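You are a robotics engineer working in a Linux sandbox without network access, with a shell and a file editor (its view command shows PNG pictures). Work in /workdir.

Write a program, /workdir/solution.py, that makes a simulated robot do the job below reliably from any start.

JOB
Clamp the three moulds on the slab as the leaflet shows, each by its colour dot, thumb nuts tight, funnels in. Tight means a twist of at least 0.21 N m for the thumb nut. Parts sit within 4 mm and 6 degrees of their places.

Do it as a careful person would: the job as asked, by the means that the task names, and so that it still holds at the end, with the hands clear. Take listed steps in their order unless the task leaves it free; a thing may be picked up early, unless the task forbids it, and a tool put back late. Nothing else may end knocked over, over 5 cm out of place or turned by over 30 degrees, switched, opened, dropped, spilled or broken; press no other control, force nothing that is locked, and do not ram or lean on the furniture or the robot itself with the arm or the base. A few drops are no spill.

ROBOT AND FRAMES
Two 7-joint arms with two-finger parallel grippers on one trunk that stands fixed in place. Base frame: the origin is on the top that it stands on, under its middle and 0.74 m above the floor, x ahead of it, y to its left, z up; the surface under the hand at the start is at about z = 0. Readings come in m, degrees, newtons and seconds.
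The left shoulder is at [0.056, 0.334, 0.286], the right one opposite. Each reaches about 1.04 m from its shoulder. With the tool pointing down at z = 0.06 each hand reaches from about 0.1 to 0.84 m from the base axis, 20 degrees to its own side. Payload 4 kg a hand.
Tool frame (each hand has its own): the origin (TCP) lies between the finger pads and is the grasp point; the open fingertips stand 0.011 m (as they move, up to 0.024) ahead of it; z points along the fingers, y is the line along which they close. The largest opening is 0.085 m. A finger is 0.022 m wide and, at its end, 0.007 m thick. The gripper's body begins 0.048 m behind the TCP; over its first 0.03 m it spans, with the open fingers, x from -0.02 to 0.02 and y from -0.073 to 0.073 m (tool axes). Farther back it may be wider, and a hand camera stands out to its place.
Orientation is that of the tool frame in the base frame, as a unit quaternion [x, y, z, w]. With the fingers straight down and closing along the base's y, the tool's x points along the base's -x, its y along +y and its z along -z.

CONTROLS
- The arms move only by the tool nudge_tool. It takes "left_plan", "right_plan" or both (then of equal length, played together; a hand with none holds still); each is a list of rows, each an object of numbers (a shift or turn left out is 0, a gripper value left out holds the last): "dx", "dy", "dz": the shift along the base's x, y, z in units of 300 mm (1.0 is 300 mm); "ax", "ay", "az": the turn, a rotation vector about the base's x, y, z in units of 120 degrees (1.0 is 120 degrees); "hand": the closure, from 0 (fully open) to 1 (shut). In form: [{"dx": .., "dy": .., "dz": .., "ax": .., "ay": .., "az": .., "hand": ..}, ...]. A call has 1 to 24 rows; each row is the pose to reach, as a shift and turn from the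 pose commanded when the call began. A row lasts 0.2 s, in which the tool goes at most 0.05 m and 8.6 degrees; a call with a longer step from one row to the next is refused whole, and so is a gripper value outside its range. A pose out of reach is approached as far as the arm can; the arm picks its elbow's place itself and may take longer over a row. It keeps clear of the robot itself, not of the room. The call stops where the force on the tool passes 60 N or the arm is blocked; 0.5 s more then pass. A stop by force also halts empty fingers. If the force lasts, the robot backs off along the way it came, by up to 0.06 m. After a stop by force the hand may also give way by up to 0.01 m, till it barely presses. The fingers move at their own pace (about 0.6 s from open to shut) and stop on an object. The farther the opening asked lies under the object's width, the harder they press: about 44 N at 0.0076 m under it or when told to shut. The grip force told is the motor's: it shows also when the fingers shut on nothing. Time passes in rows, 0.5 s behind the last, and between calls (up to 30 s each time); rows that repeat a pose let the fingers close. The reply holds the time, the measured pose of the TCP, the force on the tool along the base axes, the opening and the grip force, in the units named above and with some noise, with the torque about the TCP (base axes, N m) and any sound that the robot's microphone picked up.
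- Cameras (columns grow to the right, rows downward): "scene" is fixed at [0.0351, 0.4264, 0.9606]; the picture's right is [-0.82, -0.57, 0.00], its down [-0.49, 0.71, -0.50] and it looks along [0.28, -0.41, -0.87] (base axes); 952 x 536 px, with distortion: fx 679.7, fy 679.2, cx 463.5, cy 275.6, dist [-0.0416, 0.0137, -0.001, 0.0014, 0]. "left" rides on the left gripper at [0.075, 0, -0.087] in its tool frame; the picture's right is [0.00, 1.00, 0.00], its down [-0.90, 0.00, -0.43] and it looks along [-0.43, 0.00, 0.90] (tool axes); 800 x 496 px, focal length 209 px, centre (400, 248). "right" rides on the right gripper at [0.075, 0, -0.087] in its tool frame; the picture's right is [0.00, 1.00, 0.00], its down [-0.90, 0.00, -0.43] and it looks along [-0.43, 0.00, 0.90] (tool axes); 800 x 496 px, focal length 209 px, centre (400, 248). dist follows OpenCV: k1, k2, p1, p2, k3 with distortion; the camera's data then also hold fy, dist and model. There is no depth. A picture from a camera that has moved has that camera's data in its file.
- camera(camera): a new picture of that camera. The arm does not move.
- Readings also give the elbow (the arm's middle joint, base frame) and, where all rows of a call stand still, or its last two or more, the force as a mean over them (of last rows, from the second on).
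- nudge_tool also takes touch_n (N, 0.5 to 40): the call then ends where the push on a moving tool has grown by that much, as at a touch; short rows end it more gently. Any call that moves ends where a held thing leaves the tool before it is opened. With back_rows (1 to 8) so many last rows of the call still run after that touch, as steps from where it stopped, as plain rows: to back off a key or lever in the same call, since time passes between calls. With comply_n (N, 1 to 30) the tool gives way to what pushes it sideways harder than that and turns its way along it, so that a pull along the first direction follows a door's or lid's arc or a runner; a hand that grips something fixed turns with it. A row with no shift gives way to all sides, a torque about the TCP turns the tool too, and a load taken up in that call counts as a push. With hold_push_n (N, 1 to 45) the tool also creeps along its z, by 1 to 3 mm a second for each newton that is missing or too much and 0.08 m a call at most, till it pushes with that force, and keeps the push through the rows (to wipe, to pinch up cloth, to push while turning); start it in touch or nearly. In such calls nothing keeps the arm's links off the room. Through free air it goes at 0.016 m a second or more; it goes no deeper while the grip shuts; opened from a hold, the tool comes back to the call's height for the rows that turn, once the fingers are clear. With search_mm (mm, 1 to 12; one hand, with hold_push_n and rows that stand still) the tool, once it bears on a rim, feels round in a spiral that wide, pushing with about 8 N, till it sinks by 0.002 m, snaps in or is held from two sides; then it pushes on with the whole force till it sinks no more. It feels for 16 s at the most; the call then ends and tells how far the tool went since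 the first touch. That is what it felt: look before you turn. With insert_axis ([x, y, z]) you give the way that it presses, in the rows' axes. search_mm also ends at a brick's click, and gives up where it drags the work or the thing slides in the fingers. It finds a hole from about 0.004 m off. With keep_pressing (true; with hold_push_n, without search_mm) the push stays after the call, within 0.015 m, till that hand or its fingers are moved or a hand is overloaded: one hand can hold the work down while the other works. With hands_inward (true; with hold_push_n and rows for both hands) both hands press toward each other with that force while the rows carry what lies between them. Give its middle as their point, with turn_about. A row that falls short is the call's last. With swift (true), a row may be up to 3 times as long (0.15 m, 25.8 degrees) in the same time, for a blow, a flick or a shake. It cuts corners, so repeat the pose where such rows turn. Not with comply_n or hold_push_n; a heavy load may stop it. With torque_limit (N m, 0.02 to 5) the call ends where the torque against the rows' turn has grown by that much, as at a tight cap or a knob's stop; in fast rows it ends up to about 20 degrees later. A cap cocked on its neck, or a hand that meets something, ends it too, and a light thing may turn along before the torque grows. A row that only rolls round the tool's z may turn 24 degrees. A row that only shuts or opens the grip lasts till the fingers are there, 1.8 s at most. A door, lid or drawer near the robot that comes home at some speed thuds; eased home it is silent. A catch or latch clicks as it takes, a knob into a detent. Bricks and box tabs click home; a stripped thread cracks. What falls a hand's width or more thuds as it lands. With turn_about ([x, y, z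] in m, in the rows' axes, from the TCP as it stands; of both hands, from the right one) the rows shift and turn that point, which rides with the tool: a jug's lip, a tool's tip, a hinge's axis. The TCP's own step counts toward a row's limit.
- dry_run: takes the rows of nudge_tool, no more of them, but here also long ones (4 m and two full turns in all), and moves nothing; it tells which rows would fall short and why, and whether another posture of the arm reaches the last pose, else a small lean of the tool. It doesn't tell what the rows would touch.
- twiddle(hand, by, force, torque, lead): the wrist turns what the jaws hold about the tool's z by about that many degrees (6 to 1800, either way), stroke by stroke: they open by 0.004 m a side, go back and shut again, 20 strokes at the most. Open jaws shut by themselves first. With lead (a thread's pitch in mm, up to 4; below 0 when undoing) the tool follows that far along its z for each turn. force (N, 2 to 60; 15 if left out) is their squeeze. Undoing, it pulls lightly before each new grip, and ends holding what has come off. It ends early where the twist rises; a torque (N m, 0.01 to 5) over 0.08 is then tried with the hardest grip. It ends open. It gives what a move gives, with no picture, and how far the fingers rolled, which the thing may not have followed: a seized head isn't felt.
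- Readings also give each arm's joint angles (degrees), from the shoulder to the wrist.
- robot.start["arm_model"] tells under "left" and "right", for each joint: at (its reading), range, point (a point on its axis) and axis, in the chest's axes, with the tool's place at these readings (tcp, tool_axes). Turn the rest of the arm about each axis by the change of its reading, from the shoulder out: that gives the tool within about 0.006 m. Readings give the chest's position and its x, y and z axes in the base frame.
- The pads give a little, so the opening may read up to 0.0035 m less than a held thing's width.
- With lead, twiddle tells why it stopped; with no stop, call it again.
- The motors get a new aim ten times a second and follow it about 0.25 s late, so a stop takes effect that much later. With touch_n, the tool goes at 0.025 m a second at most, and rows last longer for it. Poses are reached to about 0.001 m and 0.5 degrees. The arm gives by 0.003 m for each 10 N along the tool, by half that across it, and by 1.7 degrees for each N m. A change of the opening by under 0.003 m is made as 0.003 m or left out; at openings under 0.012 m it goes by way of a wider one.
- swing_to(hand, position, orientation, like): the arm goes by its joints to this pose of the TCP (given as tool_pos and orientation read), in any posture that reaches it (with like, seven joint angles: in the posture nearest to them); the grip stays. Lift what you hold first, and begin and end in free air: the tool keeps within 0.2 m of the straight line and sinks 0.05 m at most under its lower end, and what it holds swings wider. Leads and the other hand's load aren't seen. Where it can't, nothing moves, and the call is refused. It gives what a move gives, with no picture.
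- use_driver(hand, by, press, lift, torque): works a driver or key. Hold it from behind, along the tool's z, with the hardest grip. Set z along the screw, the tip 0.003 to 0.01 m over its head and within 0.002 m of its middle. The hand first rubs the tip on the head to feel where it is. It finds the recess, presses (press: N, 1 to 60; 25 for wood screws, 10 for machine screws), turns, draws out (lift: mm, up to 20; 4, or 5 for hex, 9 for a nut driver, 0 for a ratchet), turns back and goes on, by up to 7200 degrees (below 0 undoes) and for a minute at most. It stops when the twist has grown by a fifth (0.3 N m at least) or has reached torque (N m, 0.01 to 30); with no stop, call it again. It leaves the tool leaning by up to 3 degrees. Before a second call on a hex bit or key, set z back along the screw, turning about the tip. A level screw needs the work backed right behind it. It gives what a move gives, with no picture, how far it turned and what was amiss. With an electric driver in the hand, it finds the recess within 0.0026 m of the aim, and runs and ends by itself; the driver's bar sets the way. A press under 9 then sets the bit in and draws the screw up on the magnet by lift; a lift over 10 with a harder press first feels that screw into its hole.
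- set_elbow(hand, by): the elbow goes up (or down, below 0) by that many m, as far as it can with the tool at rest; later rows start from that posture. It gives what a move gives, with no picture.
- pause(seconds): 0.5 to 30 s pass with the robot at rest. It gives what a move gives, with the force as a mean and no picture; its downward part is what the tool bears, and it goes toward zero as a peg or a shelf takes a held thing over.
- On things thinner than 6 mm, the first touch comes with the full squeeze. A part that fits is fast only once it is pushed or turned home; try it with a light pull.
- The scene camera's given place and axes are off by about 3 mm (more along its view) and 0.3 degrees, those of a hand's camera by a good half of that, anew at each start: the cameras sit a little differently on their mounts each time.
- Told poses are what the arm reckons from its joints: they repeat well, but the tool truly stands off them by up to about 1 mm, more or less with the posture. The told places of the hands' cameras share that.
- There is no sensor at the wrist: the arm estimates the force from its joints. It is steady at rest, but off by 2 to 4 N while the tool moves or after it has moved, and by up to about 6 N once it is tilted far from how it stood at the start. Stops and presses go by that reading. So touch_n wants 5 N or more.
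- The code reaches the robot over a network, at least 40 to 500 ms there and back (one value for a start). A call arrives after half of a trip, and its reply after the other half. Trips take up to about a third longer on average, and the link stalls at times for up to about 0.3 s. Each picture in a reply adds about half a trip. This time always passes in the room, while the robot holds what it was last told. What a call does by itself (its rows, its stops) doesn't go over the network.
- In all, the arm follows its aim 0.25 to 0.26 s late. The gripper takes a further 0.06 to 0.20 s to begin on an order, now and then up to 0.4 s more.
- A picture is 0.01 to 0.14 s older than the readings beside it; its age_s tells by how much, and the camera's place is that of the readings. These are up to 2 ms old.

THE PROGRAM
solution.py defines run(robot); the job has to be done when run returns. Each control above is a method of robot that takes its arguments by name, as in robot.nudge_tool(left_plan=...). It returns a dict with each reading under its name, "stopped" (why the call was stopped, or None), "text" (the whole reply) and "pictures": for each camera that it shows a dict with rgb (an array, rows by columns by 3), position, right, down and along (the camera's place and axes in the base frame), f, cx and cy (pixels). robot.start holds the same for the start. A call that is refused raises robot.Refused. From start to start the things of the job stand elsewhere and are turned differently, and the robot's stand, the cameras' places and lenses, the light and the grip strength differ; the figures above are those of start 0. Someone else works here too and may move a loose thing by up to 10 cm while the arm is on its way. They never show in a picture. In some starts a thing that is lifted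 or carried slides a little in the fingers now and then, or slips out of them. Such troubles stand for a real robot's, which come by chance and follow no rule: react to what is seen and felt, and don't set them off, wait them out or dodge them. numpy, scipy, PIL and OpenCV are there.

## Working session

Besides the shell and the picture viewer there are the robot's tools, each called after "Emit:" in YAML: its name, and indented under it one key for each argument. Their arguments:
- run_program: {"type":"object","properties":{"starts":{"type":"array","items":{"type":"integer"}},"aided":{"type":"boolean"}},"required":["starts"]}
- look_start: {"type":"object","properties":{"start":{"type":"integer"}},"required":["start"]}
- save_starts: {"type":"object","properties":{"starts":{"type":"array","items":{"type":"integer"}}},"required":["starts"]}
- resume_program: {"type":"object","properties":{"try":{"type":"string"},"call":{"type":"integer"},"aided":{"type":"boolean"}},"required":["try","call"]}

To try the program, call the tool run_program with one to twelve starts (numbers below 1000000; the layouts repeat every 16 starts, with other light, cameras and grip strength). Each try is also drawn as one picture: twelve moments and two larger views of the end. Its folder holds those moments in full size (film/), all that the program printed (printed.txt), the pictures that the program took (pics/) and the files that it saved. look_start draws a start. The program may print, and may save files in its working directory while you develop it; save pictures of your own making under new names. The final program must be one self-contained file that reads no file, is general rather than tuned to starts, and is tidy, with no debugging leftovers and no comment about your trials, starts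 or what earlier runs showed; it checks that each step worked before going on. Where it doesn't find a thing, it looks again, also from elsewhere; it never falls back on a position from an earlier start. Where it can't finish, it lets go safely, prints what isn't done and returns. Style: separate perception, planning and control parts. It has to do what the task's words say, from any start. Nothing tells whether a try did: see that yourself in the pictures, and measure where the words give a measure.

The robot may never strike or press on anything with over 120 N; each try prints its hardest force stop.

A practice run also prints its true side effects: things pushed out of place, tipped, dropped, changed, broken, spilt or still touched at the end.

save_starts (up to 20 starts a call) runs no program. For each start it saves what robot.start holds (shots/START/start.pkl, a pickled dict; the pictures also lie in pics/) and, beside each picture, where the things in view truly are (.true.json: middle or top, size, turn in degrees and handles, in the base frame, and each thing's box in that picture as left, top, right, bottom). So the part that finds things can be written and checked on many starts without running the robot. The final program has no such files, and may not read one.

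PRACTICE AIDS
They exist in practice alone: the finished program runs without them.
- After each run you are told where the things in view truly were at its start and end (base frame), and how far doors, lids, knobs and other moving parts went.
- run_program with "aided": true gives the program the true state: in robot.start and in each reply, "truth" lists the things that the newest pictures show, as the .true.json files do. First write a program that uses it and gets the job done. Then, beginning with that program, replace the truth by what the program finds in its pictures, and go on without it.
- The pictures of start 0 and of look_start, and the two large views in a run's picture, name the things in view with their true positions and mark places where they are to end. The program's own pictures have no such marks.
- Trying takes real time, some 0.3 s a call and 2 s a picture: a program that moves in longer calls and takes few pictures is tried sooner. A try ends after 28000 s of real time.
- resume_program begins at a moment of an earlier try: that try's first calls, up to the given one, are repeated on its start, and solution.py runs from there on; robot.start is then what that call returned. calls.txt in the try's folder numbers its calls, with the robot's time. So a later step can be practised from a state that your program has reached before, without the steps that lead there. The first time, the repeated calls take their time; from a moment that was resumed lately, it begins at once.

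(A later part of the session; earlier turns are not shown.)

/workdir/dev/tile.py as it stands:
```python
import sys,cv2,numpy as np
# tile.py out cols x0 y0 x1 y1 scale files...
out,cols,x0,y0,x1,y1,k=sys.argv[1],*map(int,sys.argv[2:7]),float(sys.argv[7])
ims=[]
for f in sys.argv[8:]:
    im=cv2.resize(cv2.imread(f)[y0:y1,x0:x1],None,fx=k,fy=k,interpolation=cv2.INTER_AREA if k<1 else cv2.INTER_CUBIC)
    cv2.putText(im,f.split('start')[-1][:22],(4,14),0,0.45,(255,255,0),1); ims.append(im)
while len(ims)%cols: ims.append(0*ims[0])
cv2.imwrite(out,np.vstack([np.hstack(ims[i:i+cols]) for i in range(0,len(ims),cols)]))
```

```bash
cd /workdir; cat src/70_job.py src/38_bench.py; cat dev/hooks.py
```

```text
# ============================================================================
# The job
# ============================================================================

MOST_TROUBLES, MOST_TRANSFERS = 9, 80  # for one step, and for the whole job


def leaflet_steps(bench):
    """The leaflet's steps in their order, each as a part's kind, its colour and its seat."""
    slab = bench.one("slab")
    yield "frame", "", Seat(slab, turns_of(shift(z=FRAME_FOOT), 2), STUD_TOP - FRAME_FOOT)
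    frame = bench.one("frame")
    for colour, x in zip(bench.dots, STATIONS):
        sense = np.sign(frame.pose[:3, 0] @ slab.pose[:3, 0])
        yield "block", colour, Seat(frame, turns_of(shift(sense * x), 2), RAIL, RAIL)
    for colour in bench.dots:
        yield "cover", colour, Seat(bench.one("block", colour), turns_of(shift(z=BLOCK), 2), PIN)
    yield "bar", "", Seat(slab, turns_of(shift(z=BAR_TOP - BAR), 2), STUD_TOP - BAR_TOP + BAR)
    for x in (-STUD_X, STUD_X):
        yield "nut", "", Seat(slab, turns_of(shift(x, 0, BAR_TOP), 12), STUD_TOP - BAR_TOP)
    for x in STATIONS:
        yield "funnel", "", Seat(bench.one("bar"), turns_of(shift(x, 0, BAR - SPOUT), 12), SPOUT)


def next_step(bench):
    """The first step whose seat has no part fitted in it, or None."""
    for kind, colour, seat in leaflet_steps(bench):
        if not any(thing.fitted and seat.bears(thing) for thing in bench.all(kind, colour)):
            return kind, colour, seat
    return None


def funnels_on(bench, thing):
    """The loose funnels that stand or lie on a part."""
    below = thing.solids()[0]
    return [funnel for funnel in bench.all("funnel") if not funnel.fitted and thing.kind == "bar"
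            and below.gap(funnel.corners * [1, 1, 0] + below.place[2, 3] * Z).min() < 0.004]


def holder_seat(bench, funnel):
    """The holder's free holes."""
    holder, others = bench.one("holder"), [other for other in bench.all("funnel") if other is not funnel]
    if holder is None:
        raise Moved("the holder is not where it was")
    free = [x for x in STATIONS if all(np.linalg.norm((other.middle - apply(holder.pose, x * X))[:2]) > 0.04 for other in others)]
    if not free:
        raise Moved("the holder has no free hole")
    return Seat(holder, [place for x in free for place in turns_of(shift(x, 0, HOLDER - SPOUT), 12)], SPOUT)


def work_on(fitter, kind, colour, seat):
    """Do the next thing that a step needs: find its part, clear it, turn it or seat it."""
    bench = fitter.bench
    for lost in [part for part in bench.missing() if part in bench.last_seen]:
        fitter.search(*lost)
    things = [thing for thing in bench.all(kind, colour) if not thing.fitted]
    if not things:
        fitter.search(kind, colour)
        if all(thing.fitted for thing in bench.all(kind, colour)):
            raise Trouble(f"the {f'{colour} {kind}'.strip()} is not to be found")
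        return
    things = [thing for thing in things if seat.bears(thing)] or sorted(things, key=seat.distance)
    if in_the_way := funnels_on(bench, things[0]):
        things, seat = in_the_way[:1], holder_seat(bench, in_the_way[0])
    fitter.carry_out(*fitter.plan(things, seat))


def assemble(fitter):
    bench, troubles, is_stale = fitter.bench, [], True
    for _ in range(MOST_TRANSFERS):
        try:
            if is_stale:
                fitter.take_stock()
            if not bench.dots:
                raise Moved("the slab and its dots are not to be found")
            is_stale, step = False, next_step(bench)
            if step is None:
                fitter.check_funnels()
                return
            work_on(fitter, *step)
        except Trouble as trouble:
            print(trouble)
            LOG("TROUBLE", trouble)
            with suppress(Trouble):
                fitter.recover()
            troubles.append(sum(thing.fitted for thing in bench.things))
            if troubles.count(troubles[-1]) >= MOST_TROUBLES:
                return
            is_stale = isinstance(trouble, Moved) or troubles.count(troubles[-1]) % 3 == 0


def run(robot):
    fitter = Fitter(robot)
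    assemble(fitter)
    for arm in fitter.arms.values():
        with suppress(Trouble):
            fitter.park(arm)
    undone = [f"{colour} {kind}".strip() for kind, colour in PARTS if kind in GRIPS]
    for thing in fitter.bench.things:
        if thing.fitted:
            undone.remove(thing.name)
    print("Not fitted: " + ", ".join(undone) if undone else "The moulds are clamped and the funnels are in.")
# ============================================================================
# Perception: keeping track of the parts
# ============================================================================

PARTS = ([(kind, "") for kind in ("slab", "frame", "bar", "holder", "nut", "nut", "funnel", "funnel", "funnel")]
         + [(kind, colour) for kind in ("block", "cover") for colour in COLOURS])


def area_about(point, reach):
    return [span(2 * reach, middle) for middle in point[:2]]


class Bench:
    """Where the parts are, as last seen."""

    def __init__(self):
        self.things, self.clutter, self.dots, self.last_seen = [], None, None, {}

    def all(self, kind, colour=""):
        return [thing for thing in self.things if (thing.kind, thing.colour) == (kind, colour)]

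    def one(self, kind, colour=""):
        return next(iter(self.all(kind, colour)), None)

    def loose(self):
        return [thing for thing in self.things if not thing.fitted and thing.kind not in ("leaflet", "slab")]

    def missing(self):
        wanted = list(PARTS)
        for thing in self.things:
            if (thing.kind, thing.colour) in wanted:
                wanted.remove((thing.kind, thing.colour))
        return wanted

    def near(self, place, reach, *without):
        """The solids of the things within reach of a point."""
        return solids_of([thing for thing in self.things if np.linalg.norm(thing.middle - place)
                          < reach + thing.shape.size[0] / 2], *without)

    def add(self, thing):
        thing.pose = self.at_rest(thing, thing.pose)
        self.things.append(thing)
        if self.clutter:
            self.clutter.forget(thing)

    def lose(self, thing):
        LOG("LOST", thing.name)
        self.things.remove(thing)
        self.last_seen[thing.kind, thing.colour] = thing.middle

    def at_rest(self, thing, place):
        """A fitted pose, set upright on what bears the part if it is nearly so."""
        middle, corners = apply(place, thing.shape.size[2] / 2 * Z), thing.shape.corners
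        heights = supports_under(middle, self.things) if thing.kind == "funnel" else [0]
        level = shift(*middle[:2], min(heights, key=lambda height: abs(height - place[2, 3]))) @ turn(Z, yaw_of(place))
        return level if np.abs(apply(level, corners) - apply(place, corners))[:, 2].max() < 0.005 else place

    # Stock taking

    def find_missing(self, views, area=WORK_AREA):
        """Look for missing parts in their usual ways to lie; returns those found."""
        found = Finder(views, area, self.things).find(self.missing())
        for thing in found:
            self.add(thing)
        slab = self.one("slab")
        for flip in (0, 180) if slab and not self.dots else ():
            if dots := read_dots(views, replace(slab, pose=slab.pose @ turn(Z, flip))):
                self.dots, slab.pose = dots, slab.pose @ turn(Z, flip)
                break
        return found

    def recheck(self, views):
        """Follow the slab if it has moved, and give up the loose parts that these views do not show in their places."""
        if slab := self.one("slab"):
            self.follow_slab(views, slab)
        for thing in self.loose():
            others = [other for other in self.things if other is not thing]
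            if confirm(views, thing, others, spread_of(3, 3, 1, 0.2, 0.2, 2))[0] < POOR_AGREEMENT:
                self.lose(thing)

    def follow_slab(self, views, slab):
        """Find the slab again, with all that is fitted on it, where it was or not far from there."""
        yaws = yaw_of(slab.pose) + np.arange(-60, 61, 3)
        places = TopView(views, area_about(slab.middle, 0.35)).match(None, (0.003, 0.018), slab.shape.solids, yaws, 4)
        results = []
        for place in [slab.pose] + [place for place in places if distance(place, slab.pose) < 0.16]:
            others = [replace(thing, pose=place @ inverse(slab.pose) @ thing.pose) if thing.fitted else thing
                      for thing in self.things if thing is not slab]
            results.append((*confirm(views, replace(slab, pose=place), others, spread_of(5, 5, 1, 0.2, 0.2, 2)), others))
        merit, found, others = max(results, key=lambda result: result[0] - distance(result[1].pose, slab.pose))
        LOG("follow slab", [(round(m, 2), D(*difference(slab.pose, t.pose))) for m, t, _ in results])
        if merit > GOOD_AGREEMENT + 0.1:
            solids = solids_of(others)
            self.move_slab(fit_outline(nearest_views(views, found, solids, 3), found, solids, spread_of(3, 3, 0.3, 0.1, 0.1, 1)).pose)
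            self.clutter.forget(slab)

    def map_clutter(self, views):
        if not self.one("leaflet") and (leaflet := Clutter(views, self.things).find_leaflet(views)):
            self.add(leaflet)
        self.clutter = Clutter(views, self.things, self.clutter)

    def move_slab(self, place):
        slab = self.one("slab")
        motion = shift(*place[:2, 3]) @ turn(Z, yaw_of(place)) @ inverse(slab.pose)
        for thing in [slab] + [thing for thing in self.things if thing.fitted]:
            thing.pose = motion @ thing.pose

    # Close looks

    def measure(self, view, thing, place, spread):
        """Fit a thing to one view, starting from a pose."""
        solids = self.near((view.eye + thing.middle) / 2, 0.2, thing)
        starts = [place @ turn(Z, spin) for spin in ((0, 20, 40) if thing.kind == "nut" else (0,))]
        return max((fit_outline([view], replace(thing, pose=start), solids, spread) for start in starts), key=lambda fit: fit.agreement)

    def check_loose(self, view, thing, trusted):
        """Fit a loose part anew; returns whether it is there, or None if too little of it shows."""
        is_long = thing.shape.size[0] > 0.1
        if tilt_of(thing.pose) < 0.01:
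            spread = spread_of(4, 4, 0.7, 0.2, 0.2, 0.2 if thing.kind == "funnel" else 2 if is_long else 6)
        else:
            spread = spread_of(3, 3, 1.5, 1, 1, 1.5) if is_long else spread_of(3.5, 3.5, 2, 4, 4, 8)
        fit = self.measure(view, thing, thing.pose, spread)
        if fit.points < 0.6 * len(thing.shape.outline(apply(inverse(thing.pose), view.eye))) and not (trusted and fit.points > 25):
            return None
        LOG("loose", thing.name, "%.2f" % fit.agreement, fit.points, round(tilt_of(fit.pose))) if trusted else None
        if fit.agreement < (CLOSE_AGREEMENT if trusted and thing.kind in ROUND and not thing.studied else POOR_AGREEMENT):
            return False
        if trusted or (fit.agreement > CLOSE_AGREEMENT and fit.errors[:2].max() < 0.001):
            thing.pose = self.at_rest(thing, fit.pose)
        return not trusted or self.shows_its_face(view, thing)

    def shows_its_face(self, view, thing):
        """Whether a part that seems to be upright is not upside down, nor the other half of its mould."""
        if quarter_turns(thing.pose) or right_way_up([view], thing) is thing:
            return True
        if thing.kind == "block" and hollowness([view], thing, 0.003) > 0:
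            for half in [half for half in self.loose() if half.colour == thing.colour]:
                self.lose(half)
                self.add(Thing("cover" if half.kind == "block" else "block", half.pose, half.colour))
        return False

    def review(self, view, focus):
        """Check the loose parts about one of them, and look for any that has gone; returns whether that one showed."""
        around = [thing for thing in self.loose() if np.linalg.norm(thing.middle - focus.middle) < 0.15 + thing.shape.size[0] / 2]
        there = {thing: self.check_loose(view, thing, thing is focus) for thing in sorted(around, key=lambda t: -t.shape.size[0])}
        gone = [thing for thing in self.things if there.get(thing) is False]
        for thing in gone:
            self.lose(thing)
        if any(tilt_of(thing.pose) < 1 for thing in gone):
            for thing in self.find_missing([view], area_about(focus.middle, 0.25)):
                if thing in self.things and self.check_loose(view, thing, True) is False and thing in self.things:
                    self.lose(thing)
        return bool(there[focus])

    def sight(self, view, anchor):
        """The pose of the thing that takes a part, as this view shows it; None if it is not there."""
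        slab, motion, shown = self.one("slab"), np.eye(4), False
        steps = [(slab, 2.5)] if anchor is slab or anchor.fitted else []
        steps += [(anchor, 1 if anchor.fitted else 2.5)] if anchor is not slab else []
        for thing, play in steps:
            spread = spread_of(play, play, 0.5, 0.08, 0.08, min(play / thing.shape.size[0] / 10, 2))
            fit = self.measure(view, thing, motion @ thing.pose, spread)
            LOG("sight", thing.name, "%.2f" % fit.agreement, fit.points, D(*difference(motion @ thing.pose, fit.pose)), (fit.errors * [1e3, 1e3, 1e3, 57, 57, 57]).round(2))
            if fit.points >= 25 and fit.agreement > GOOD_AGREEMENT:
                motion, shown = fit.cautious @ inverse(thing.pose), True
            elif fit.points >= 60 and not shown:
                return None
        return motion @ anchor.pose

    def misfit(self, view, thing):
        """Follow the slab, then tell how far a fitted part is from its place (None if too little shows), and its pose."""
        slab, wanted = self.one("slab"), thing.pose
        if (seen := self.sight(view, slab)) is not None:
            wanted = seen @ inverse(slab.pose) @ wanted
            self.move_slab(seen)
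        lean = min(0.2 / thing.shape.size[0], 3)
        spin = {"nut": 8, "funnel": 0.1}.get(thing.kind, lean)
        fit = self.measure(view, thing, wanted, spread_of(1.5, 1.5, 2.5, lean, lean, spin))
        LOG("after:", thing.name, "%.2f" % fit.agreement, fit.points, D(*difference(wanted, fit.pose)), (fit.errors * [1e3, 1e3, 1e3, 57, 57, 57]).round(2))
        if fit.points < 20 or fit.agreement < (CLOSE_AGREEMENT if thing.kind in ROUND else POOR_AGREEMENT):
            return None if fit.points < 20 else np.inf, thing.pose
        errors = apply(fit.pose, thing.shape.corners) - apply(wanted, thing.shape.corners)
        return max(errors[:, 2].max(), np.linalg.norm(errors.mean(0)[:2])), fit.pose


def estimate_mount(views, slab, solids):
    """How a hand's camera is off its told place, from views of the slab with the hand turned differently."""
    places = [view.place for view in views]
    trial, spread = Thing("slab", slab.pose), np.r_[spread_of(9, 9, 0.01, 0.03, 0.03, 3), spread_of(2, 2, 2, 0.3, 0.3, 0.3)]
    fits = [fit_outline([view], slab, solids, spread_of(5, 5, 2.5, 0.3, 0.3, 1.5)) for view in views]
    drift = np.zeros(12)
    for width in (None, 1.5, 1.0, 0.7, 0.6):
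        if width is None:
            trace = [Trace([view], Thing("slab", fit.pose), solids, 3) for view, fit in zip(views, fits)]
            rates = np.vstack([np.hstack([part.rates(slab.pose), -part.rates(view.place)]) for part, view in zip(trace, views)])
            offsets = np.concatenate([(part.slopes * (part.points - apply(slab.pose @ inverse(fit.pose), part.points))).sum(1)
                                      for part, fit in zip(trace, fits)])
            drift += np.linalg.solve(rates.T @ rates + np.diag(0.16 / spread ** 2), rates.T @ offsets)
        else:
            trace = Trace(views, trial, solids, 4)
            of_camera = np.array([trace.rates(view.place) for view in views])[trace.view_index, np.arange(len(trace.points))]
            drift += trace.solve(np.hstack([trace.rates(slab.pose), -of_camera]), spread, drift, width)[0]
        trial.pose = slab.pose @ twist(drift[:6])
        for view, place in zip(views, places):
            view.place = place @ twist(drift[6:])
    return (twist(drift[6:]), trial.pose) if trace.agreement() > GOOD_AGREEMENT else None



import pickle as _pickle
_log=open('log.txt','w'); _state={'clock':0,'n':0,'calls':0}
def LOG(*a): print('%4.0f #%d'%(_state['clock'],_state['calls']),*a,file=_log,flush=True)
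def D(o,r): return 'd[%s] r[%s]'%(' '.join('%.1f'%v for v in np.array(o)*1e3),' '.join('%.1f'%v for v in r))
def P6(T): return D(*difference(np.eye(4),T))
def DRAW(view,things,tag):
    _state['n']+=1; k=2
    im=cv2.resize((255*(view.image/255).clip(0,1)**0.75).astype(np.uint8)[:,:,::-1],None,fx=k,fy=k,interpolation=cv2.INTER_CUBIC)
    for t in things:
        rows=t.shape.outline(apply(inverse(t.pose),view.eye)); P=apply(t.pose,rows[:,:3])
        ok=view.shows(P,solids_of(things,t))
        for u in view.project(P[ok]): cv2.circle(im,tuple(np.round(((u+.5)*k-.5)*4).astype(int).tolist()),4,(0,0,255),-1,shift=2)
    cv2.imwrite('o%03d_%s.jpg'%(_state['n'],tag),im[:800,250:1350])
    _pickle.dump(dict(image=view.rgb,f=view.focal,place=view.place,tool=view.tool,blockers=[(s.place,s.half,s.is_round) for s in view.blockers],things=[(t.kind,t.pose,t.colour,t.fitted) for t in things],call=_state['calls']),open('o%03d.pkl'%_state['n'],'wb'))
    LOG('  pic o%03d'%_state['n'])
_vinit=View.__init__
def _vi(self,picture,*a): _vinit(self,picture,*a); self.rgb=cv2.imencode('.png',picture['rgb'])[1]
View.__init__=_vi
_call=Link.call
def _c(self,control,**a):
    r=_call(self,control,**a); _state['clock']=self.readings['clock']; _state['calls']+=1
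    if r.get('stopped'): LOG('  stopped',control,r['stopped'])
    for w in ('leant','heard','sound','out of reach'):
        if w in r['text'] and control!='dry_run': i=r['text'].index(w); LOG('  TEXT',r['text'][max(0,i-60):i+100].replace('\n',' '))
    return r
Link.call=_c
import traceback as _tb
_work=work_on
def work_on(*a):
    try: return _work(*a)
    except (ValueError,IndexError,TypeError,AttributeError,NameError,KeyError,cv2.error) as e:
        LOG('BUG',_tb.format_exc()); raise Trouble('bug %r'%e)
def DUMP(f,tag):
    _state['n']+=1; c=f.bench.clutter
    _pickle.dump(dict(things=[(t.kind,t.pose,t.colour,t.fitted) for t in f.bench.things],heights=c and c.heights,table=c and c.table,joints={s:a.joints for s,a in f.arms.items()},openings={s:a.opening for s,a in f.arms.items()},
        parks=f.parks,held=f.held and f.bench.things.index(f.held) if f.held in f.bench.things else None,in_hand=f.in_hand,dots=f.bench.dots,model=f.arms['left'].link.robot.start.get('arm_model'),chest=f.arms['left'].link.robot.start['chest position'],tag=tag),open('s%03d.pkl'%_state['n'],'wb'))
    LOG('  state s%03d'%_state['n'],tag if isinstance(tag,str) else tag[0])
_travel=Scout.travel
def _t(self,arm,joints):
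    try: return _travel(self,arm,joints)
    except Trouble as e: DUMP(self,(str(e)[:40],arm.side,joints,_state.get('swing'))); raise
Scout.travel=_t
_plan=Fitter.plan
def _p(self,things,seat):
    try: return _plan(self,things,seat)
    except Trouble as e: DUMP(self,str(e)); raise
Fitter.plan=_p
_c2=Link.call
def _c3(self,control,**a):
    if control=='swing_to': _state['swing']=(self.readings[a['hand']+'_joint angles'],a)
    return _c2(self,control,**a)
Link.call=_c3
```

```bash
cd /workdir; sed -n 208,238p runs/018_start219/log.txt | cut -c1-220; grep -n -E "^ ?38[3-9]|^ ?39[0-2]" runs/018_start219/calls.txt | cut -c1-400; for s in 208 209 210 211 212 214 216 217 220 222 223; do echo == $s; grep -E "nut touch|twiddle|square" runs/018_start$s/log.txt | cut -c1-150; done | head -150
```

```text
 627 #323 === transfer nut left 0.7 True lean 0 0
 637 #326 loose nut 1.00 64 0
 637 #326   pic o046
 637 #326 pick nut True d[-1.5 1.1 0.0] r[0.0 0.0 0.0]
 639 #328 loose nut 0.97 64 0
 639 #328   pic o047
 639 #328 pick nut True d[-1.3 1.0 0.0] r[0.0 0.0 0.0]
 653 #336 gripped 0.0304 0.03 21.9 [-0.5, 0.4, 1.8]
 657 #339 in hand d[-0.4 0.1 0.1] r[-0.0 -0.5 0.3] agr 1.00 54 1 [0.31 0.08 0.39 0.43 0.73 0.45]
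 663 #341 in hand d[-0.6 0.1 0.3] r[0.0 -0.3 0.5] agr 1.00 54 1 [0.31 0.08 0.42 0.44 0.78 0.46]
 663 #341 sight slab 1.00 125 d[0.1 -0.2 0.1] r[-0.0 0.0 -0.0] [0.07 0.14 0.22 0.07 0.08 0.06]
 663 #341   pic o048
 663 #341 line up d[0.6 -1.2 -46.0] r[-0.3 0.1 -0.1]
 668 #344 in hand d[-0.6 0.1 0.3] r[0.1 -0.5 0.6] agr 0.93 54 1 [0.34 0.07 0.43 0.44 0.89 0.46]
 668 #344 sight slab 0.98 102 d[-0.1 -0.2 -0.0] r[-0.0 0.0 -0.0] [0.07 0.14 0.18 0.07 0.08 0.06]
 668 #344   pic o049
 668 #344 line up d[0.3 0.0 0.5] r[-0.4 0.2 -0.0]
 676 #348   stopped nudge_tool stopped in row 12 (left hand): the force on the tool changed by as much as was asked; the commanded pose now lies on the row's line, as far along as the tool got
 676 #348 nut touch 5.8 [0.2, 1.7, -0.5]
 682 #349 twiddle 30.0 0.0449 d[363.4 324.0 113.9] r[91.0 -154.8 0.2]
 682 #349 square d[-0.1 0.4 1.4] r[0.3 -0.3 0.0]
 749 #351 twiddle 850.0 0.0453 d[363.4 324.4 113.1] r[-102.2 -147.9 0.4]
 749 #351 square d[-0.1 0.0 -0.7] r[0.1 -0.3 -0.0]
 810 #353 twiddle 720.0 0.0439 d[363.7 324.1 110.3] r[102.3 147.5 -0.9]
 810 #353 square d[-0.4 0.3 -0.4] r[0.7 0.1 0.0]
 877 #355   stopped twiddle the twist at the wrist rose to the torque asked for
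 877 #355 twiddle 583.0 0.0439 d[363.6 323.8 108.8] r[-139.2 113.8 0.9]
 880 #358 sight slab 1.00 130 d[0.0 -0.5 0.2] r[-0.0 0.0 -0.0] [0.07 0.14 0.21 0.07 0.08 0.06]
 880 #358 after: nut 0.88 64 d[0.4 0.2 -0.7] r[-0.1 -0.3 32.5] [0.19 0.42 0.85 1.28 1.41 1.4 ]
 880 #358   pic o050
 880 #358 === transfer nut right 0.7 True lean 0 0
383:383 934.8 s nudge_tool
384:384 936.0 s nudge_tool
385:385 937.4 s nudge_tool
386:386 941.1 s nudge_tool
387:387 946.7 s twiddle
388:388 947.9 s nudge_tool
389:389 971.9 s twiddle
390:390 973.5 s nudge_tool
391:391 975.9 s nudge_tool
392:392 997.5 s twiddle
== 208
 660 #379 nut touch 6.0 [2.1, -0.5, 1.1]
 666 #380 twiddle 30.0 0.044 d[475.2 -20.0 114.2] r[78.6 161.3 -0.2]
 666 #380 square d[1.4 -0.7 1.1] r[0.4 0.5 -0.0]
 732 #382 twiddle 1010.0 0.044 d[475.5 -19.8 112.8] r[28.2 -177.7 0.9]
 732 #382 square d[1.1 -0.9 -1.0] r[0.6 -0.0 -0.0]
 804 #384 twiddle 900.0 0.044 d[476.1 -19.7 109.3] r[-27.7 177.4 -0.9]
 804 #384 square d[0.5 -1.0 -0.6] r[0.5 0.5 0.0]
 844 #386   stopped twiddle the twist at the wrist rose to the torque asked for
 844 #386 twiddle 258.0 0.044 d[476.0 -20.4 108.7] r[-179.3 11.9 0.5]
 883 #413 nut touch 5.6 [0.8, 0.4, 0.6]
 888 #414 twiddle 30.0 0.044 d[235.4 -55.8 114.7] r[179.4 13.3 -0.7]
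 888 #414 square d[-0.8 -0.8 0.6] r[0.1 -0.4 -0.0]
 952 #416 twiddle 880.0 0.044 d[234.7 -56.8 113.6] r[43.9 -174.5 -0.5]
 952 #416 square d[-0.1 0.2 -1.3] r[-0.3 -0.2 0.0]
1025 #418 twiddle 900.0 0.044 d[234.6 -57.0 109.2] r[43.9 -174.5 -0.5]
1025 #418 square d[0.0 0.4 -0.0] r[-0.3 -0.2 0.0]
1074 #420   stopped twiddle the twist at the wrist rose to the torque asked for
1074 #420 twiddle 360.0 0.044 d[234.2 -57.0 108.7] r[-178.2 -24.5 -0.5]
== 209
 701 #411 nut touch 8.5 [1.2, -0.5, -1.2]
 706 #412 twiddle 30.0 0.0459 d[160.3 113.3 117.4] r[111.4 140.2 -0.4]
 706 #412 square d[0.6 -0.8 -2.1] r[0.7 0.6 -0.0]
 771 #414 twiddle 920.0 0.0448 d[161.0 112.0 113.0] r[119.0 -134.6 -0.5]
 771 #414 square d[-0.1 0.5 -0.9] r[-0.0 -0.5 0.0]
 844 #416 twiddle 920.0 0.0435 d[160.6 111.8 108.5] r[93.6 -153.6 -0.0]
 844 #416 square d[0.3 0.7 0.4] r[0.1 -0.1 0.0]
 885 #418   stopped twiddle the twist at the wrist rose to the torque asked for
 885 #418 twiddle 335.0 0.0429 d[160.7 112.5 109.0] r[152.6 -94.6 -0.2]
 923 #446 nut touch 5.8 [-0.1, 1.7, 0.1]
 928 #447 twiddle 30.0 0.0456 d[399.3 162.5 116.0] r[106.3 -144.7 -1.6]
 928 #447 square d[-0.2 1.9 -0.6] r[-0.6 -1.0 -0.0]
 989 #449 twiddle 740.0 0.0456 d[399.0 162.2 113.5] r[80.2 -160.9 -0.0]
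 989 #449 square d[0.1 2.2 -0.7] r[0.1 -0.2 0.0]
1049 #451 twiddle 720.0 0.0456 d[399.3 162.7 111.6] r[80.6 -160.8 -0.4]
1049 #451 square d[-0.2 1.7 -1.3] r[-0.2 -0.2 -0.0]
1117 #453   stopped twiddle the twist at the wrist rose to the torque asked for
1117 #453 twiddle 682.0 0.0464 d[398.5 164.4 108.7] r[167.3 -65.8 -0.2]
== 210
 640 #406 nut touch 6.0 [-1.1, 1.9, 0.5]
 645 #407 twiddle 30.0 0.044 d[298.9 38.2 115.8] r[-126.7 127.7 1.1]
 645 #407 square d[-0.7 1.7 -0.5] r[-0.6 -0.4 -0.0]
 707 #409 twiddle 790.0 0.044 d[298.8 40.1 112.9] r[31.5 -177.2 -0.9]
 707 #409 square d[-0.6 -0.2 -0.4] r[-0.6 -0.1 -0.0]
 767 #411 twiddle 720.0 0.044 d[298.8 40.3 109.7] r[-31.2 176.8 0.0]
 767 #411 square d[-0.6 -0.4 0.3] r[-0.1 0.5 0.0]
 833 #413   stopped twiddle the twist at the wrist rose to the torque asked for
 833 #413 twiddle 644.0 0.044 d[298.3 39.9 108.1] r[-169.9 58.8 0.5]
 871 #443 nut touch 7.5 [1.0, 3.4, 1.2]
 876 #444 twiddle 30.0 0.0452 d[297.1 -205.6 118.6] r[-46.8 173.2 0.9]
 876 #444 square d[1.2 1.3 -3.3] r[-0.7 0.4 -0.0]
 940 #446 twiddle 790.0 0.0456 d[298.0 -204.2 111.8] r[-61.1 -169.0 -0.2]
 940 #446 square d[0.3 -0.1 0.8] r[-0.2 -0.3 -0.0]
1001 #448 twiddle 720.0 0.0452 d[298.0 -204.3 110.6] r[60.8 169.3 0.2]
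1001 #448 square d[0.3 -0.0 -0.5] r[-0.1 0.1 -0.0]
1068 #450   stopped twiddle the twist at the wrist rose to the torque asked for
1068 #450 twiddle 670.0 0.044 d[297.8 -203.3 108.5] r[-89.6 155.2 0.0]
== 211
 614 #368 nut touch 6.4 [1.2, -0.8, 0.0]
 619 #369 twiddle 30.0 0.0473 d[219.4 151.4 115.9] r[5.2 179.7 0.2]
 619 #369 square d[0.7 0.0 -0.5] r[-0.1 0.2 -0.0]
 685 #371 twiddle 940.0 0.0473 d[219.6 151.7 110.6] r[166.9 -66.1 0.0]
 685 #371 square d[0.5 -0.3 1.5] r[0.4 -0.2 0.0]
 747 #373 twiddle 790.0 0.0473 d[220.1 151.8 109.3] r[98.7 -150.4 -1.4]
 747 #373 square d[0.0 -0.4 0.1] r[-0.7 -0.6 -0.0]
 800 #375   stopped twiddle the twist at the wrist rose to the torque asked for
 800 #375 twiddle 439.0 0.0473 d[219.8 151.7 107.6] r[176.6 33.6 0.2]
 909 #440 nut touch 11.6 [1.0, -0.1, 2.4]
 922 #442 twiddle 30.0 0.044 d[208.7 -93.0 114.5] r[41.4 -174.6 -0.2]
 922 #442 square d[-0.3 -0.0 0.8] r[0.0 -0.6 0.0]
 984 #444 twiddle 850.0 0.044 d[208.7 -93.2 112.9] r[141.1 111.8 -0.5]
 984 #444 square d[-0.3 0.2 -0.5] r[0.2 -0.3 0.0]
1056 #446 twiddle 900.0 0.044 d[208.7 -92.3 109.8] r[141.4 111.2 -0.2]
1056 #446 square d[-0.3 -0.7 -0.6] r[0.2 -0.0 -0.0]
1108 #448   stopped twiddle the twist at the wrist rose to the torque asked for
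1108 #448 twiddle 413.0 0.0432 d[208.7 -92.5 107.2] r[-106.8 144.3 0.4]
== 212
 493 #313 nut touch 7.1 [1.0, -0.7, 0.2]
 498 #314 twiddle 30.0 0.0441 d[394.9 62.8 115.1] r[174.3 40.1 -1.8]
 498 #314 square d[-0.8 -0.5 0.2] r[1.4 -0.9 -0.0]
 561 #316 twiddle 900.0 0.0441 d[394.1 62.6 113.1] r[-40.8 174.5 -0.7]
 561 #316 square d[-0.0 -0.3 -0.9] r[0.3 0.9 0.0]
 635 #318 twiddle 900.0 0.0441 d[394.7 62.4 109.0] r[40.9 -175.3 -0.0]
 635 #318 square d[-0.6 -0.1 0.1] r[0.0 -0.0 0.0]
 676 #320   stopped twiddle the twist at the wrist rose to the torque asked for
 676 #320 twiddle 335.0 0.0441 d[394.9 62.9 108.7] r[-110.5 141.2 0.4]
 738 #353 nut touch 6.8 [-0.5, 0.0, 1.9]
 743 #354 twiddle 30.0 0.0449 d[152.1 75.4 115.3] r[-152.4 95.1 -0.7]
 743 #354 square d[-0.3 1.6 0.0] r[-0.0 0.6 -0.0]
 809 #356 twiddle 980.0 0.0449 d[152.1 77.8 112.7] r[170.9 55.4 1.1]
 809 #356 square d[-0.3 -0.8 -0.8] r[0.1 0.8 0.0]
 881 #358 twiddle 900.0 0.0441 d[151.4 77.2 109.9] r[171.1 54.8 1.1]
 881 #358 square d[0.4 -0.2 -1.1] r[0.1 0.8 0.0]
 921 #360   stopped twiddle the twist at the wrist rose to the torque asked for
 921 #360 twiddle 284.0 0.0441 d[151.9 77.3 107.5] r[36.7 176.1 -0.2]
== 214
 557 #314 nut touch 7.2 [-2.0, -0.7, 4.5]
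 562 #315 twiddle 30.0 0.0441 d[337.7 40.8 116.5] r[-174.0 43.8 -0.0]
 562 #315 square d[-0.4 -0.1 -1.1] r[-0.6 0.1 0.0]
 625 #317 twiddle 850.0 0.0441 d[337.4 40.7 112.7] r[-33.5 176.1 0.9]
 625 #317 square d[-0.1 -0.0 -0.3] r[-0.7 0.6 -0.0]
 698 #319 twiddle 900.0 0.0437 d[337.6 40.6 110.0] r[-34.3 176.1 0.7]
 698 #319 square d[-0.3 0.1 -0.7] r[-0.6 0.5 -0.0]
 748 #321   stopped twiddle the twist at the wrist rose to the torque asked for
 748 #321 twiddle 373.0 0.0441 d[337.3 40.6 107.8] r[-178.3 23.6 1.3]
 796 #352 nut touch 6.7 [-1.3, -0.1, 4.5]
 801 #353 twiddle 30.0 0.0456 d[208.4 247.4 115.3] r[-179.5 -2.5 0.9]
 801 #353 square d[-0.4 -0.2 0.0] r[-0.5 -0.6 0.0]
 864 #355 twiddle 830.0 0.0451 d[208.9 248.3 112.4] r[104.8 -146.1 -0.7]
 864 #355 square d[-0.9 -1.1 0.0] r[-0.2 -0.5 -0.0]
 925 #357 twiddle 720.0 0.0447 d[208.8 248.0 110.7] r[105.0 -146.2 -0.7]
 925 #357 square d[-0.8 -0.8 -0.8] r[-0.4 -0.3 -0.0]
 992 #359   stopped twiddle the twist at the wrist rose to the torque asked for
 992 #359 twiddle 590.0 0.0447 d[208.9 248.1 108.6] r[-149.2 -100.3 0.5]
== 216
 697 #388 nut touch 7.1 [3.0, 2.1, -1.3]
 703 #389 twiddle 30.0 0.0472 d[231.6 44.5 115.1] r[-4.1 179.8 -0.7]
 703 #389 square d[-0.5 -0.0 0.2] r[0.5 0.1 0.0]
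 767 #391 twiddle 830.0 0.046 d[230.0 44.4 113.2] r[144.9 106.0 1.4]
 767 #391 square d[1.1 0.1 -0.8] r[-0.2 1.0 0.0]
 828 #393 twiddle 720.0 0.0468 d[230.4 44.6 110.6] r[145.3 105.9 0.7]
 828 #393 square d[0.7 -0.1 -0.7] r[-0.1 0.5 0.0]
 896 #395   stopped twiddle the twist at the wrist rose to the torque asked for
 896 #395 twiddle 618.0 0.046 d[229.8 44.1 109.5] r[44.4 -174.1 0.5]
 946 #426 nut touch 8.3 [-2.0, -0.8, 1.8]
 951 #427 twiddle 30.0 0.0452 d[437.1 176.7 117.2] r[86.2 157.5 0.2]
 951 #427 square d[0.5 -0.8 -1.9] r[0.1 0.5 -0.0]
1018 #429 twiddle 970.0 0.0448 d[438.2 175.6 112.4] r[-79.3 161.5 0.7]
1018 #429 square d[-0.6 0.3 -0.5] r[-0.5 -0.1 -0.0]
1091 #431 twiddle 890.0 0.044 d[437.8 176.0 110.0] r[-92.3 154.0 0.9]
1091 #431 square d[-0.2 -0.1 -1.1] r[-0.7 0.1 -0.0]
1154 #433   stopped twiddle the twist at the wrist rose to the torque asked for
1154 #433 twiddle 553.0 0.044 d[437.2 175.9 106.4] r[173.4 46.9 -0.9]
== 217
 618 #324 nut touch 5.8 [-0.6, -0.3, 1.0]
 623 #325 twiddle 30.0 0.044 d[271.7 105.5 114.9] r[174.3 42.1 -0.4]
 623 #325 square d[-0.5 -0.9 0.4] r[0.7 -0.1 -0.0]
 687 #327 twiddle 880.0 0.0437 d[272.2 105.5 113.0] r[71.8 -164.9 -0.9]
 687 #327 square d[-1.0 -0.9 -0.7] r[-0.5 -0.3 -0.0]
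 761 #329 twiddle 900.0 0.0437 d[272.1 105.2 108.8] r[71.4 -165.1 0.5]
 761 #329 square d[-0.9 -0.6 0.3] r[0.4 0.0 -0.0]
 802 #331   stopped twiddle the twist at the wrist rose to the torque asked for
 802 #331 twiddle 321.0 0.0428 d[272.2 105.7 108.4] r[119.0 -135.0 0.5]
 918 #387 nut touch 6.5 [0.5, -1.6, 3.5]
 924 #388 twiddle 30.0 0.0448 d[256.6 -137.8 114.4] r[50.8 172.3 0.5]
 924 #388 square d[0.4 0.4 0.9] r[-0.2 0.4 -0.0]
 985 #390 twiddle 780.0 0.0448 d[256.0 -138.1 114.6] r[-130.5 -123.7 -0.0]
 985 #390 square d[1.0 0.7 -2.0] r[-0.2 -0.2 -0.0]
1058 #392 twiddle 900.0 0.0437 d[255.6 -138.1 110.1] r[-131.1 -122.5 1.1]
1058 #392 square d[1.4 0.7 -0.7] r[0.1 -0.9 0.0]
```

View /workdir/runs/018_start219/film.png

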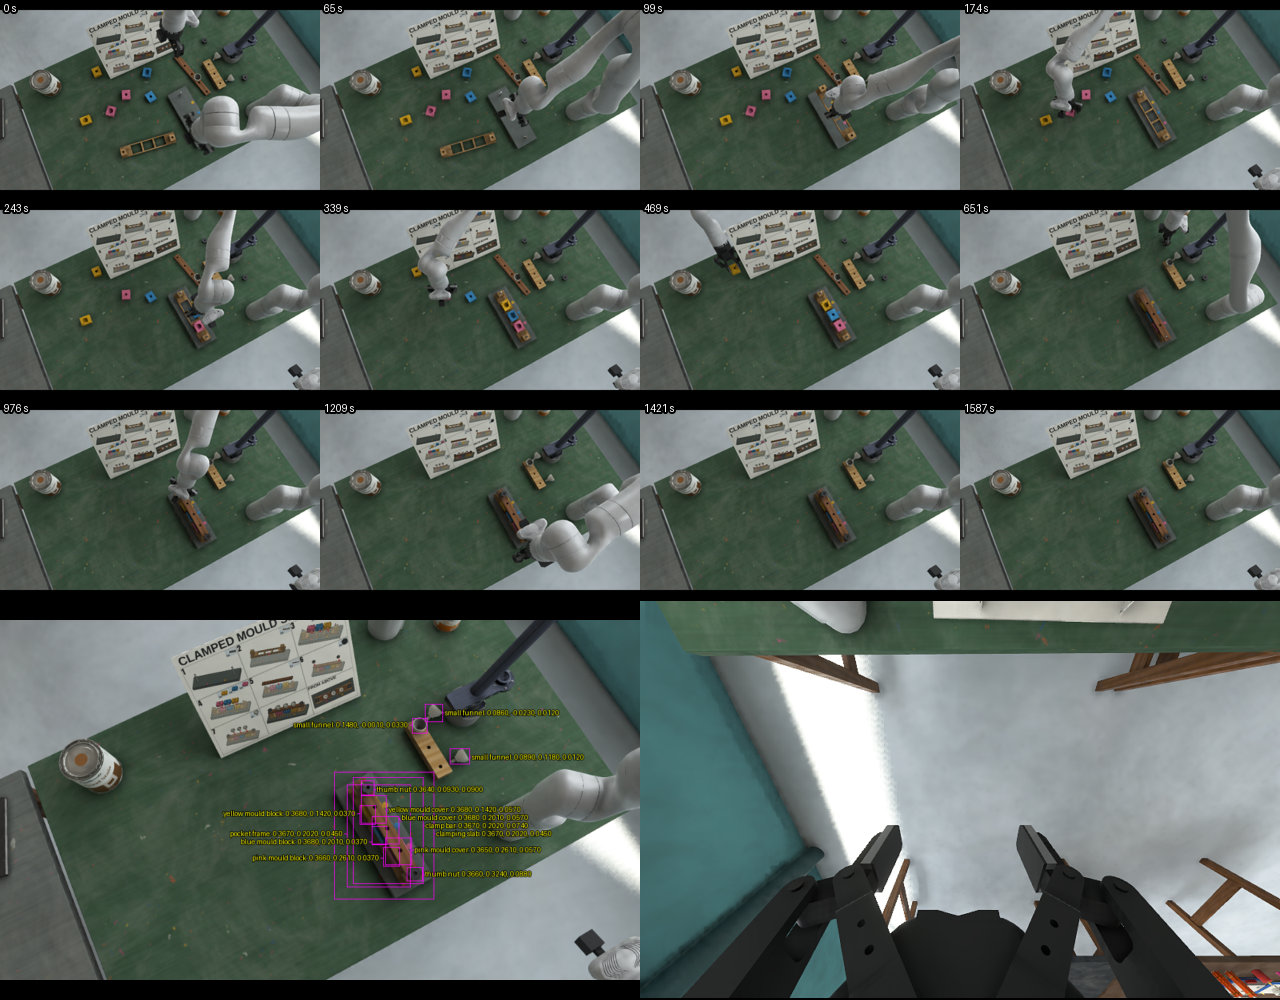

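```bash
cd /workdir; ls runs/018_start219/film; python3 dev/tile.py /tmp/a.png 2 300 250 800 700 1.3 runs/018_start219/o053_aim.jpg runs/018_start219/o054_aim.jpg runs/018_start219/o055_pick.jpg runs/018_start219/o049_aim.jpg; cat src/20_parts.py | sed -n 1,140p
```

```text
00_0s.png
01_65s.png
02_99s.png
03_174s.png
04_243s.png
05_339s.png
06_469s.png
07_651s.png
08_976s.png
09_1209s.png
10_1421s.png
11_1587s.png
# ============================================================================
# The parts and the robot's body
# ============================================================================

COLOURS = ("pink", "blue", "yellow")
SLAB_TOP, FRAME_FOOT, STUD_TOP, STUD_X = 0.0203, 0.022, 0.090, 0.122
PITCH = 0.060  # between pockets, dots and funnel holes
STATIONS = (-PITCH, 0.0, PITCH)
DOT_Y = -0.041
RAIL, POST = 0.012, 0.046
BLOCK, PIN, COVER, BAR, HOLDER = 0.0237, 0.006, 0.022, 0.012, 0.027
BAR_TOP = FRAME_FOOT + POST + BAR
NUT, SPOUT, FUNNEL = 0.017, 0.016, 0.044
LEAD, THREAD = 0.00125, 0.0076  # how far a nut goes down in one turn, and in all
LEAFLET_BOARD = shift(y=-0.096) @ turn(X, 60)
SILHOUETTE, MARK, MOUTH = range(3)  # sorts of edge: of the body, on a face, and on a face with shade beyond it


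def span(length, middle=0.0):
    return middle - length / 2, middle + length / 2


class Shape:
    """A part's rigid form: its sharp edges, its turned profiles and the solids that fill it."""

    def __init__(self, size):
        self.size = np.array(size)
        self.solids, self.profiles = [], []
        self.edges = np.zeros((0, 13))  # point, tangent, both faces' normals, sort

    def add_edge(self, points, tangents, first, second, sort=SILHOUETTE):
        columns = np.broadcast_arrays(points, tangents, first, second)
        self.edges = np.vstack([self.edges, np.column_stack([*columns, np.full(len(points), sort)])])

    def add_line(self, start, end, first, second):
        length = np.linalg.norm(end - start)
        shares = np.linspace(0.002 / length, 1 - 0.002 / length, int(np.clip(length / 0.003, 2, 50)))
        self.add_edge(start + shares[:, None] * (end - start), unit(end - start), first, second)

    def add_box(self, xs, ys, zs, hollow=False, footless=False):
        """The edges of a block or, if hollow, of a pocket that goes right through."""
        spans = (xs, ys, zs)
        for axis, i, j in itertools.product(range(3), (0, 1), (0, 1)):
            if (hollow and axis == 2) or (footless and axis != 2 and j == 0):
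                continue
            a, b = [other for other in range(3) if other != axis]
            ends = np.zeros((2, 3))
            ends[:, axis], ends[:, a], ends[:, b] = spans[axis], spans[a][i], spans[b][j]
            first = np.eye(3)[a] * (2 * i - 1) * (-1 if hollow else 1)
            self.add_line(*ends, first, np.eye(3)[b] * (2 * j - 1))

    def add_block(self, xs, ys, zs, footless=False):
        self.add_box(xs, ys, zs, footless=footless)
        self.solids.append(Solid.box(xs, ys, zs))

    def add_hole(self, centre, radius):
        ring = circle(1.0, 16)
        self.add_edge(np.array(centre) + radius * ring, np.cross(Z, ring), Z, -ring, MARK)

    @cached_property
    def surface(self):
        """Patches of the outer surface, as Solid.surface gives them."""
        rows = np.vstack([solid.surface(0.007) for solid in self.solids])
        just_outside = rows[:, :3] + 0.0005 * unit(rows[:, 3:])
        return rows[np.min([solid.gap(just_outside) for solid in self.solids], 0) > 0]

    @cached_property
    def corners(self):
        return np.vstack([solid.corners() for solid in self.solids])

    def squeezed(self, axis, width):
        """The shape of a soft part that is pressed to a width along one of its axes."""
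        scale, shape = np.where(np.arange(3) == axis, width / self.size, 1), copy.copy(self)
        shape.edges = np.hstack([self.edges[:, :3] * scale, self.edges[:, 3:]])
        shape.solids = [Solid(self.solids[0].place, self.solids[0].half * scale)] + self.solids[1:]
        return shape

    def outline(self, eye):
        """Rows of point, tangent, way out of the material and sort, as seen from the eye."""
        point, tangent, first, second, sort = np.split(self.edges, [3, 6, 9, 12], axis=1)
        view = unit(eye - point)
        facing_first, facing_second = (first * view).sum(1), (second * view).sum(1)
        shown = np.where(sort[:, 0] == SILHOUETTE, facing_first * facing_second < 0, facing_first > 0.2)
        rows = [np.hstack([point, tangent, second + first * (sort == SILHOUETTE), sort])[shown]]
        for profile, centre in self.profiles:
            rows += [flanks(low, high, centre, eye) for low, high in zip(profile, profile[1:])]
        rows = np.vstack(rows)
        for solid in self.solids:
            rows = rows[~solid.hides(eye, rows[:, :3], -0.0003)]
        return rows


class FunnelShape(Shape):
    def outline(self, eye):
        """The outline with the shaded mouth and drain where they show; blur widens the rim and the drain."""
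        rows, blur = [super().outline(eye)], 0.0055 * np.linalg.norm(eye)
        for height, radius, count, slant in ((FUNNEL, 0.0171 - np.hypot(0.001, blur), 36, 78), (0.0185, np.hypot(0.002, blur), 12, 27)):
            if angle(eye - height * Z, Z) < slant:
                ring = circle(1.0, count)
                rows.append(np.column_stack([height * Z + radius * ring, np.cross(Z, ring), -ring, np.full(count, MOUTH)]))
        return np.vstack(rows)


def flanks(low, high, centre, eye):
    """The two lines along which the eye grazes a cone, given by (radius, height) at both ends."""
    (outward, upward), offset = unit([high[1] - low[1], low[0] - high[0]]), eye - centre
    count = min(int(np.linalg.norm(high - low) / 0.002), 12)
    if outward < 0.1 or count < 2:
        return np.zeros((0, 10))
    cosine = (low[0] - upward * (offset[2] - low[1]) / outward) / max(np.hypot(*offset[:2]), 1e-6)
    if abs(cosine) > 0.98:
        return np.zeros((0, 10))
    rows = []
    for side in (-1, 1):
        bearing = np.arctan2(offset[1], offset[0]) + side * np.arccos(cosine)
        radial = np.array([np.cos(bearing), np.sin(bearing), 0])
        start, end = (centre + radius * radial + height * Z for radius, height in (low, high))
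        rest = np.r_[unit(end - start), outward * radial + upward * Z, SILHOUETTE]
        rows += [np.r_[start + share * (end - start), rest] for share in np.linspace(0.1, 0.9, count)]
    return np.array(rows)


def slab_shape():
    shape = Shape((0.310, 0.110, SLAB_TOP))
    shape.add_block(span(0.310), span(0.110), (0, SLAB_TOP))
    for x in STATIONS:
        shape.add_hole((x, DOT_Y, SLAB_TOP), 0.0079)
    for x in (-STUD_X, STUD_X):
        shape.solids.append(Solid.rod((x, 0, SLAB_TOP), (x, 0, STUD_TOP), 0.004))
    return shape


def frame_shape():
    shape = Shape((0.276, 0.054, POST))
    length, width = 0.0512, 0.0432  # of a pocket
    shape.add_box(span(0.276), span(0.0542), (0, RAIL))
    for x in STATIONS:
        shape.add_box(span(length, x), span(width), (0, RAIL), hollow=True)
    for side in (-1, 1):
        shape.add_block(span(0.0262, side * STUD_X), span(0.0321), (RAIL, POST), footless=True)
```

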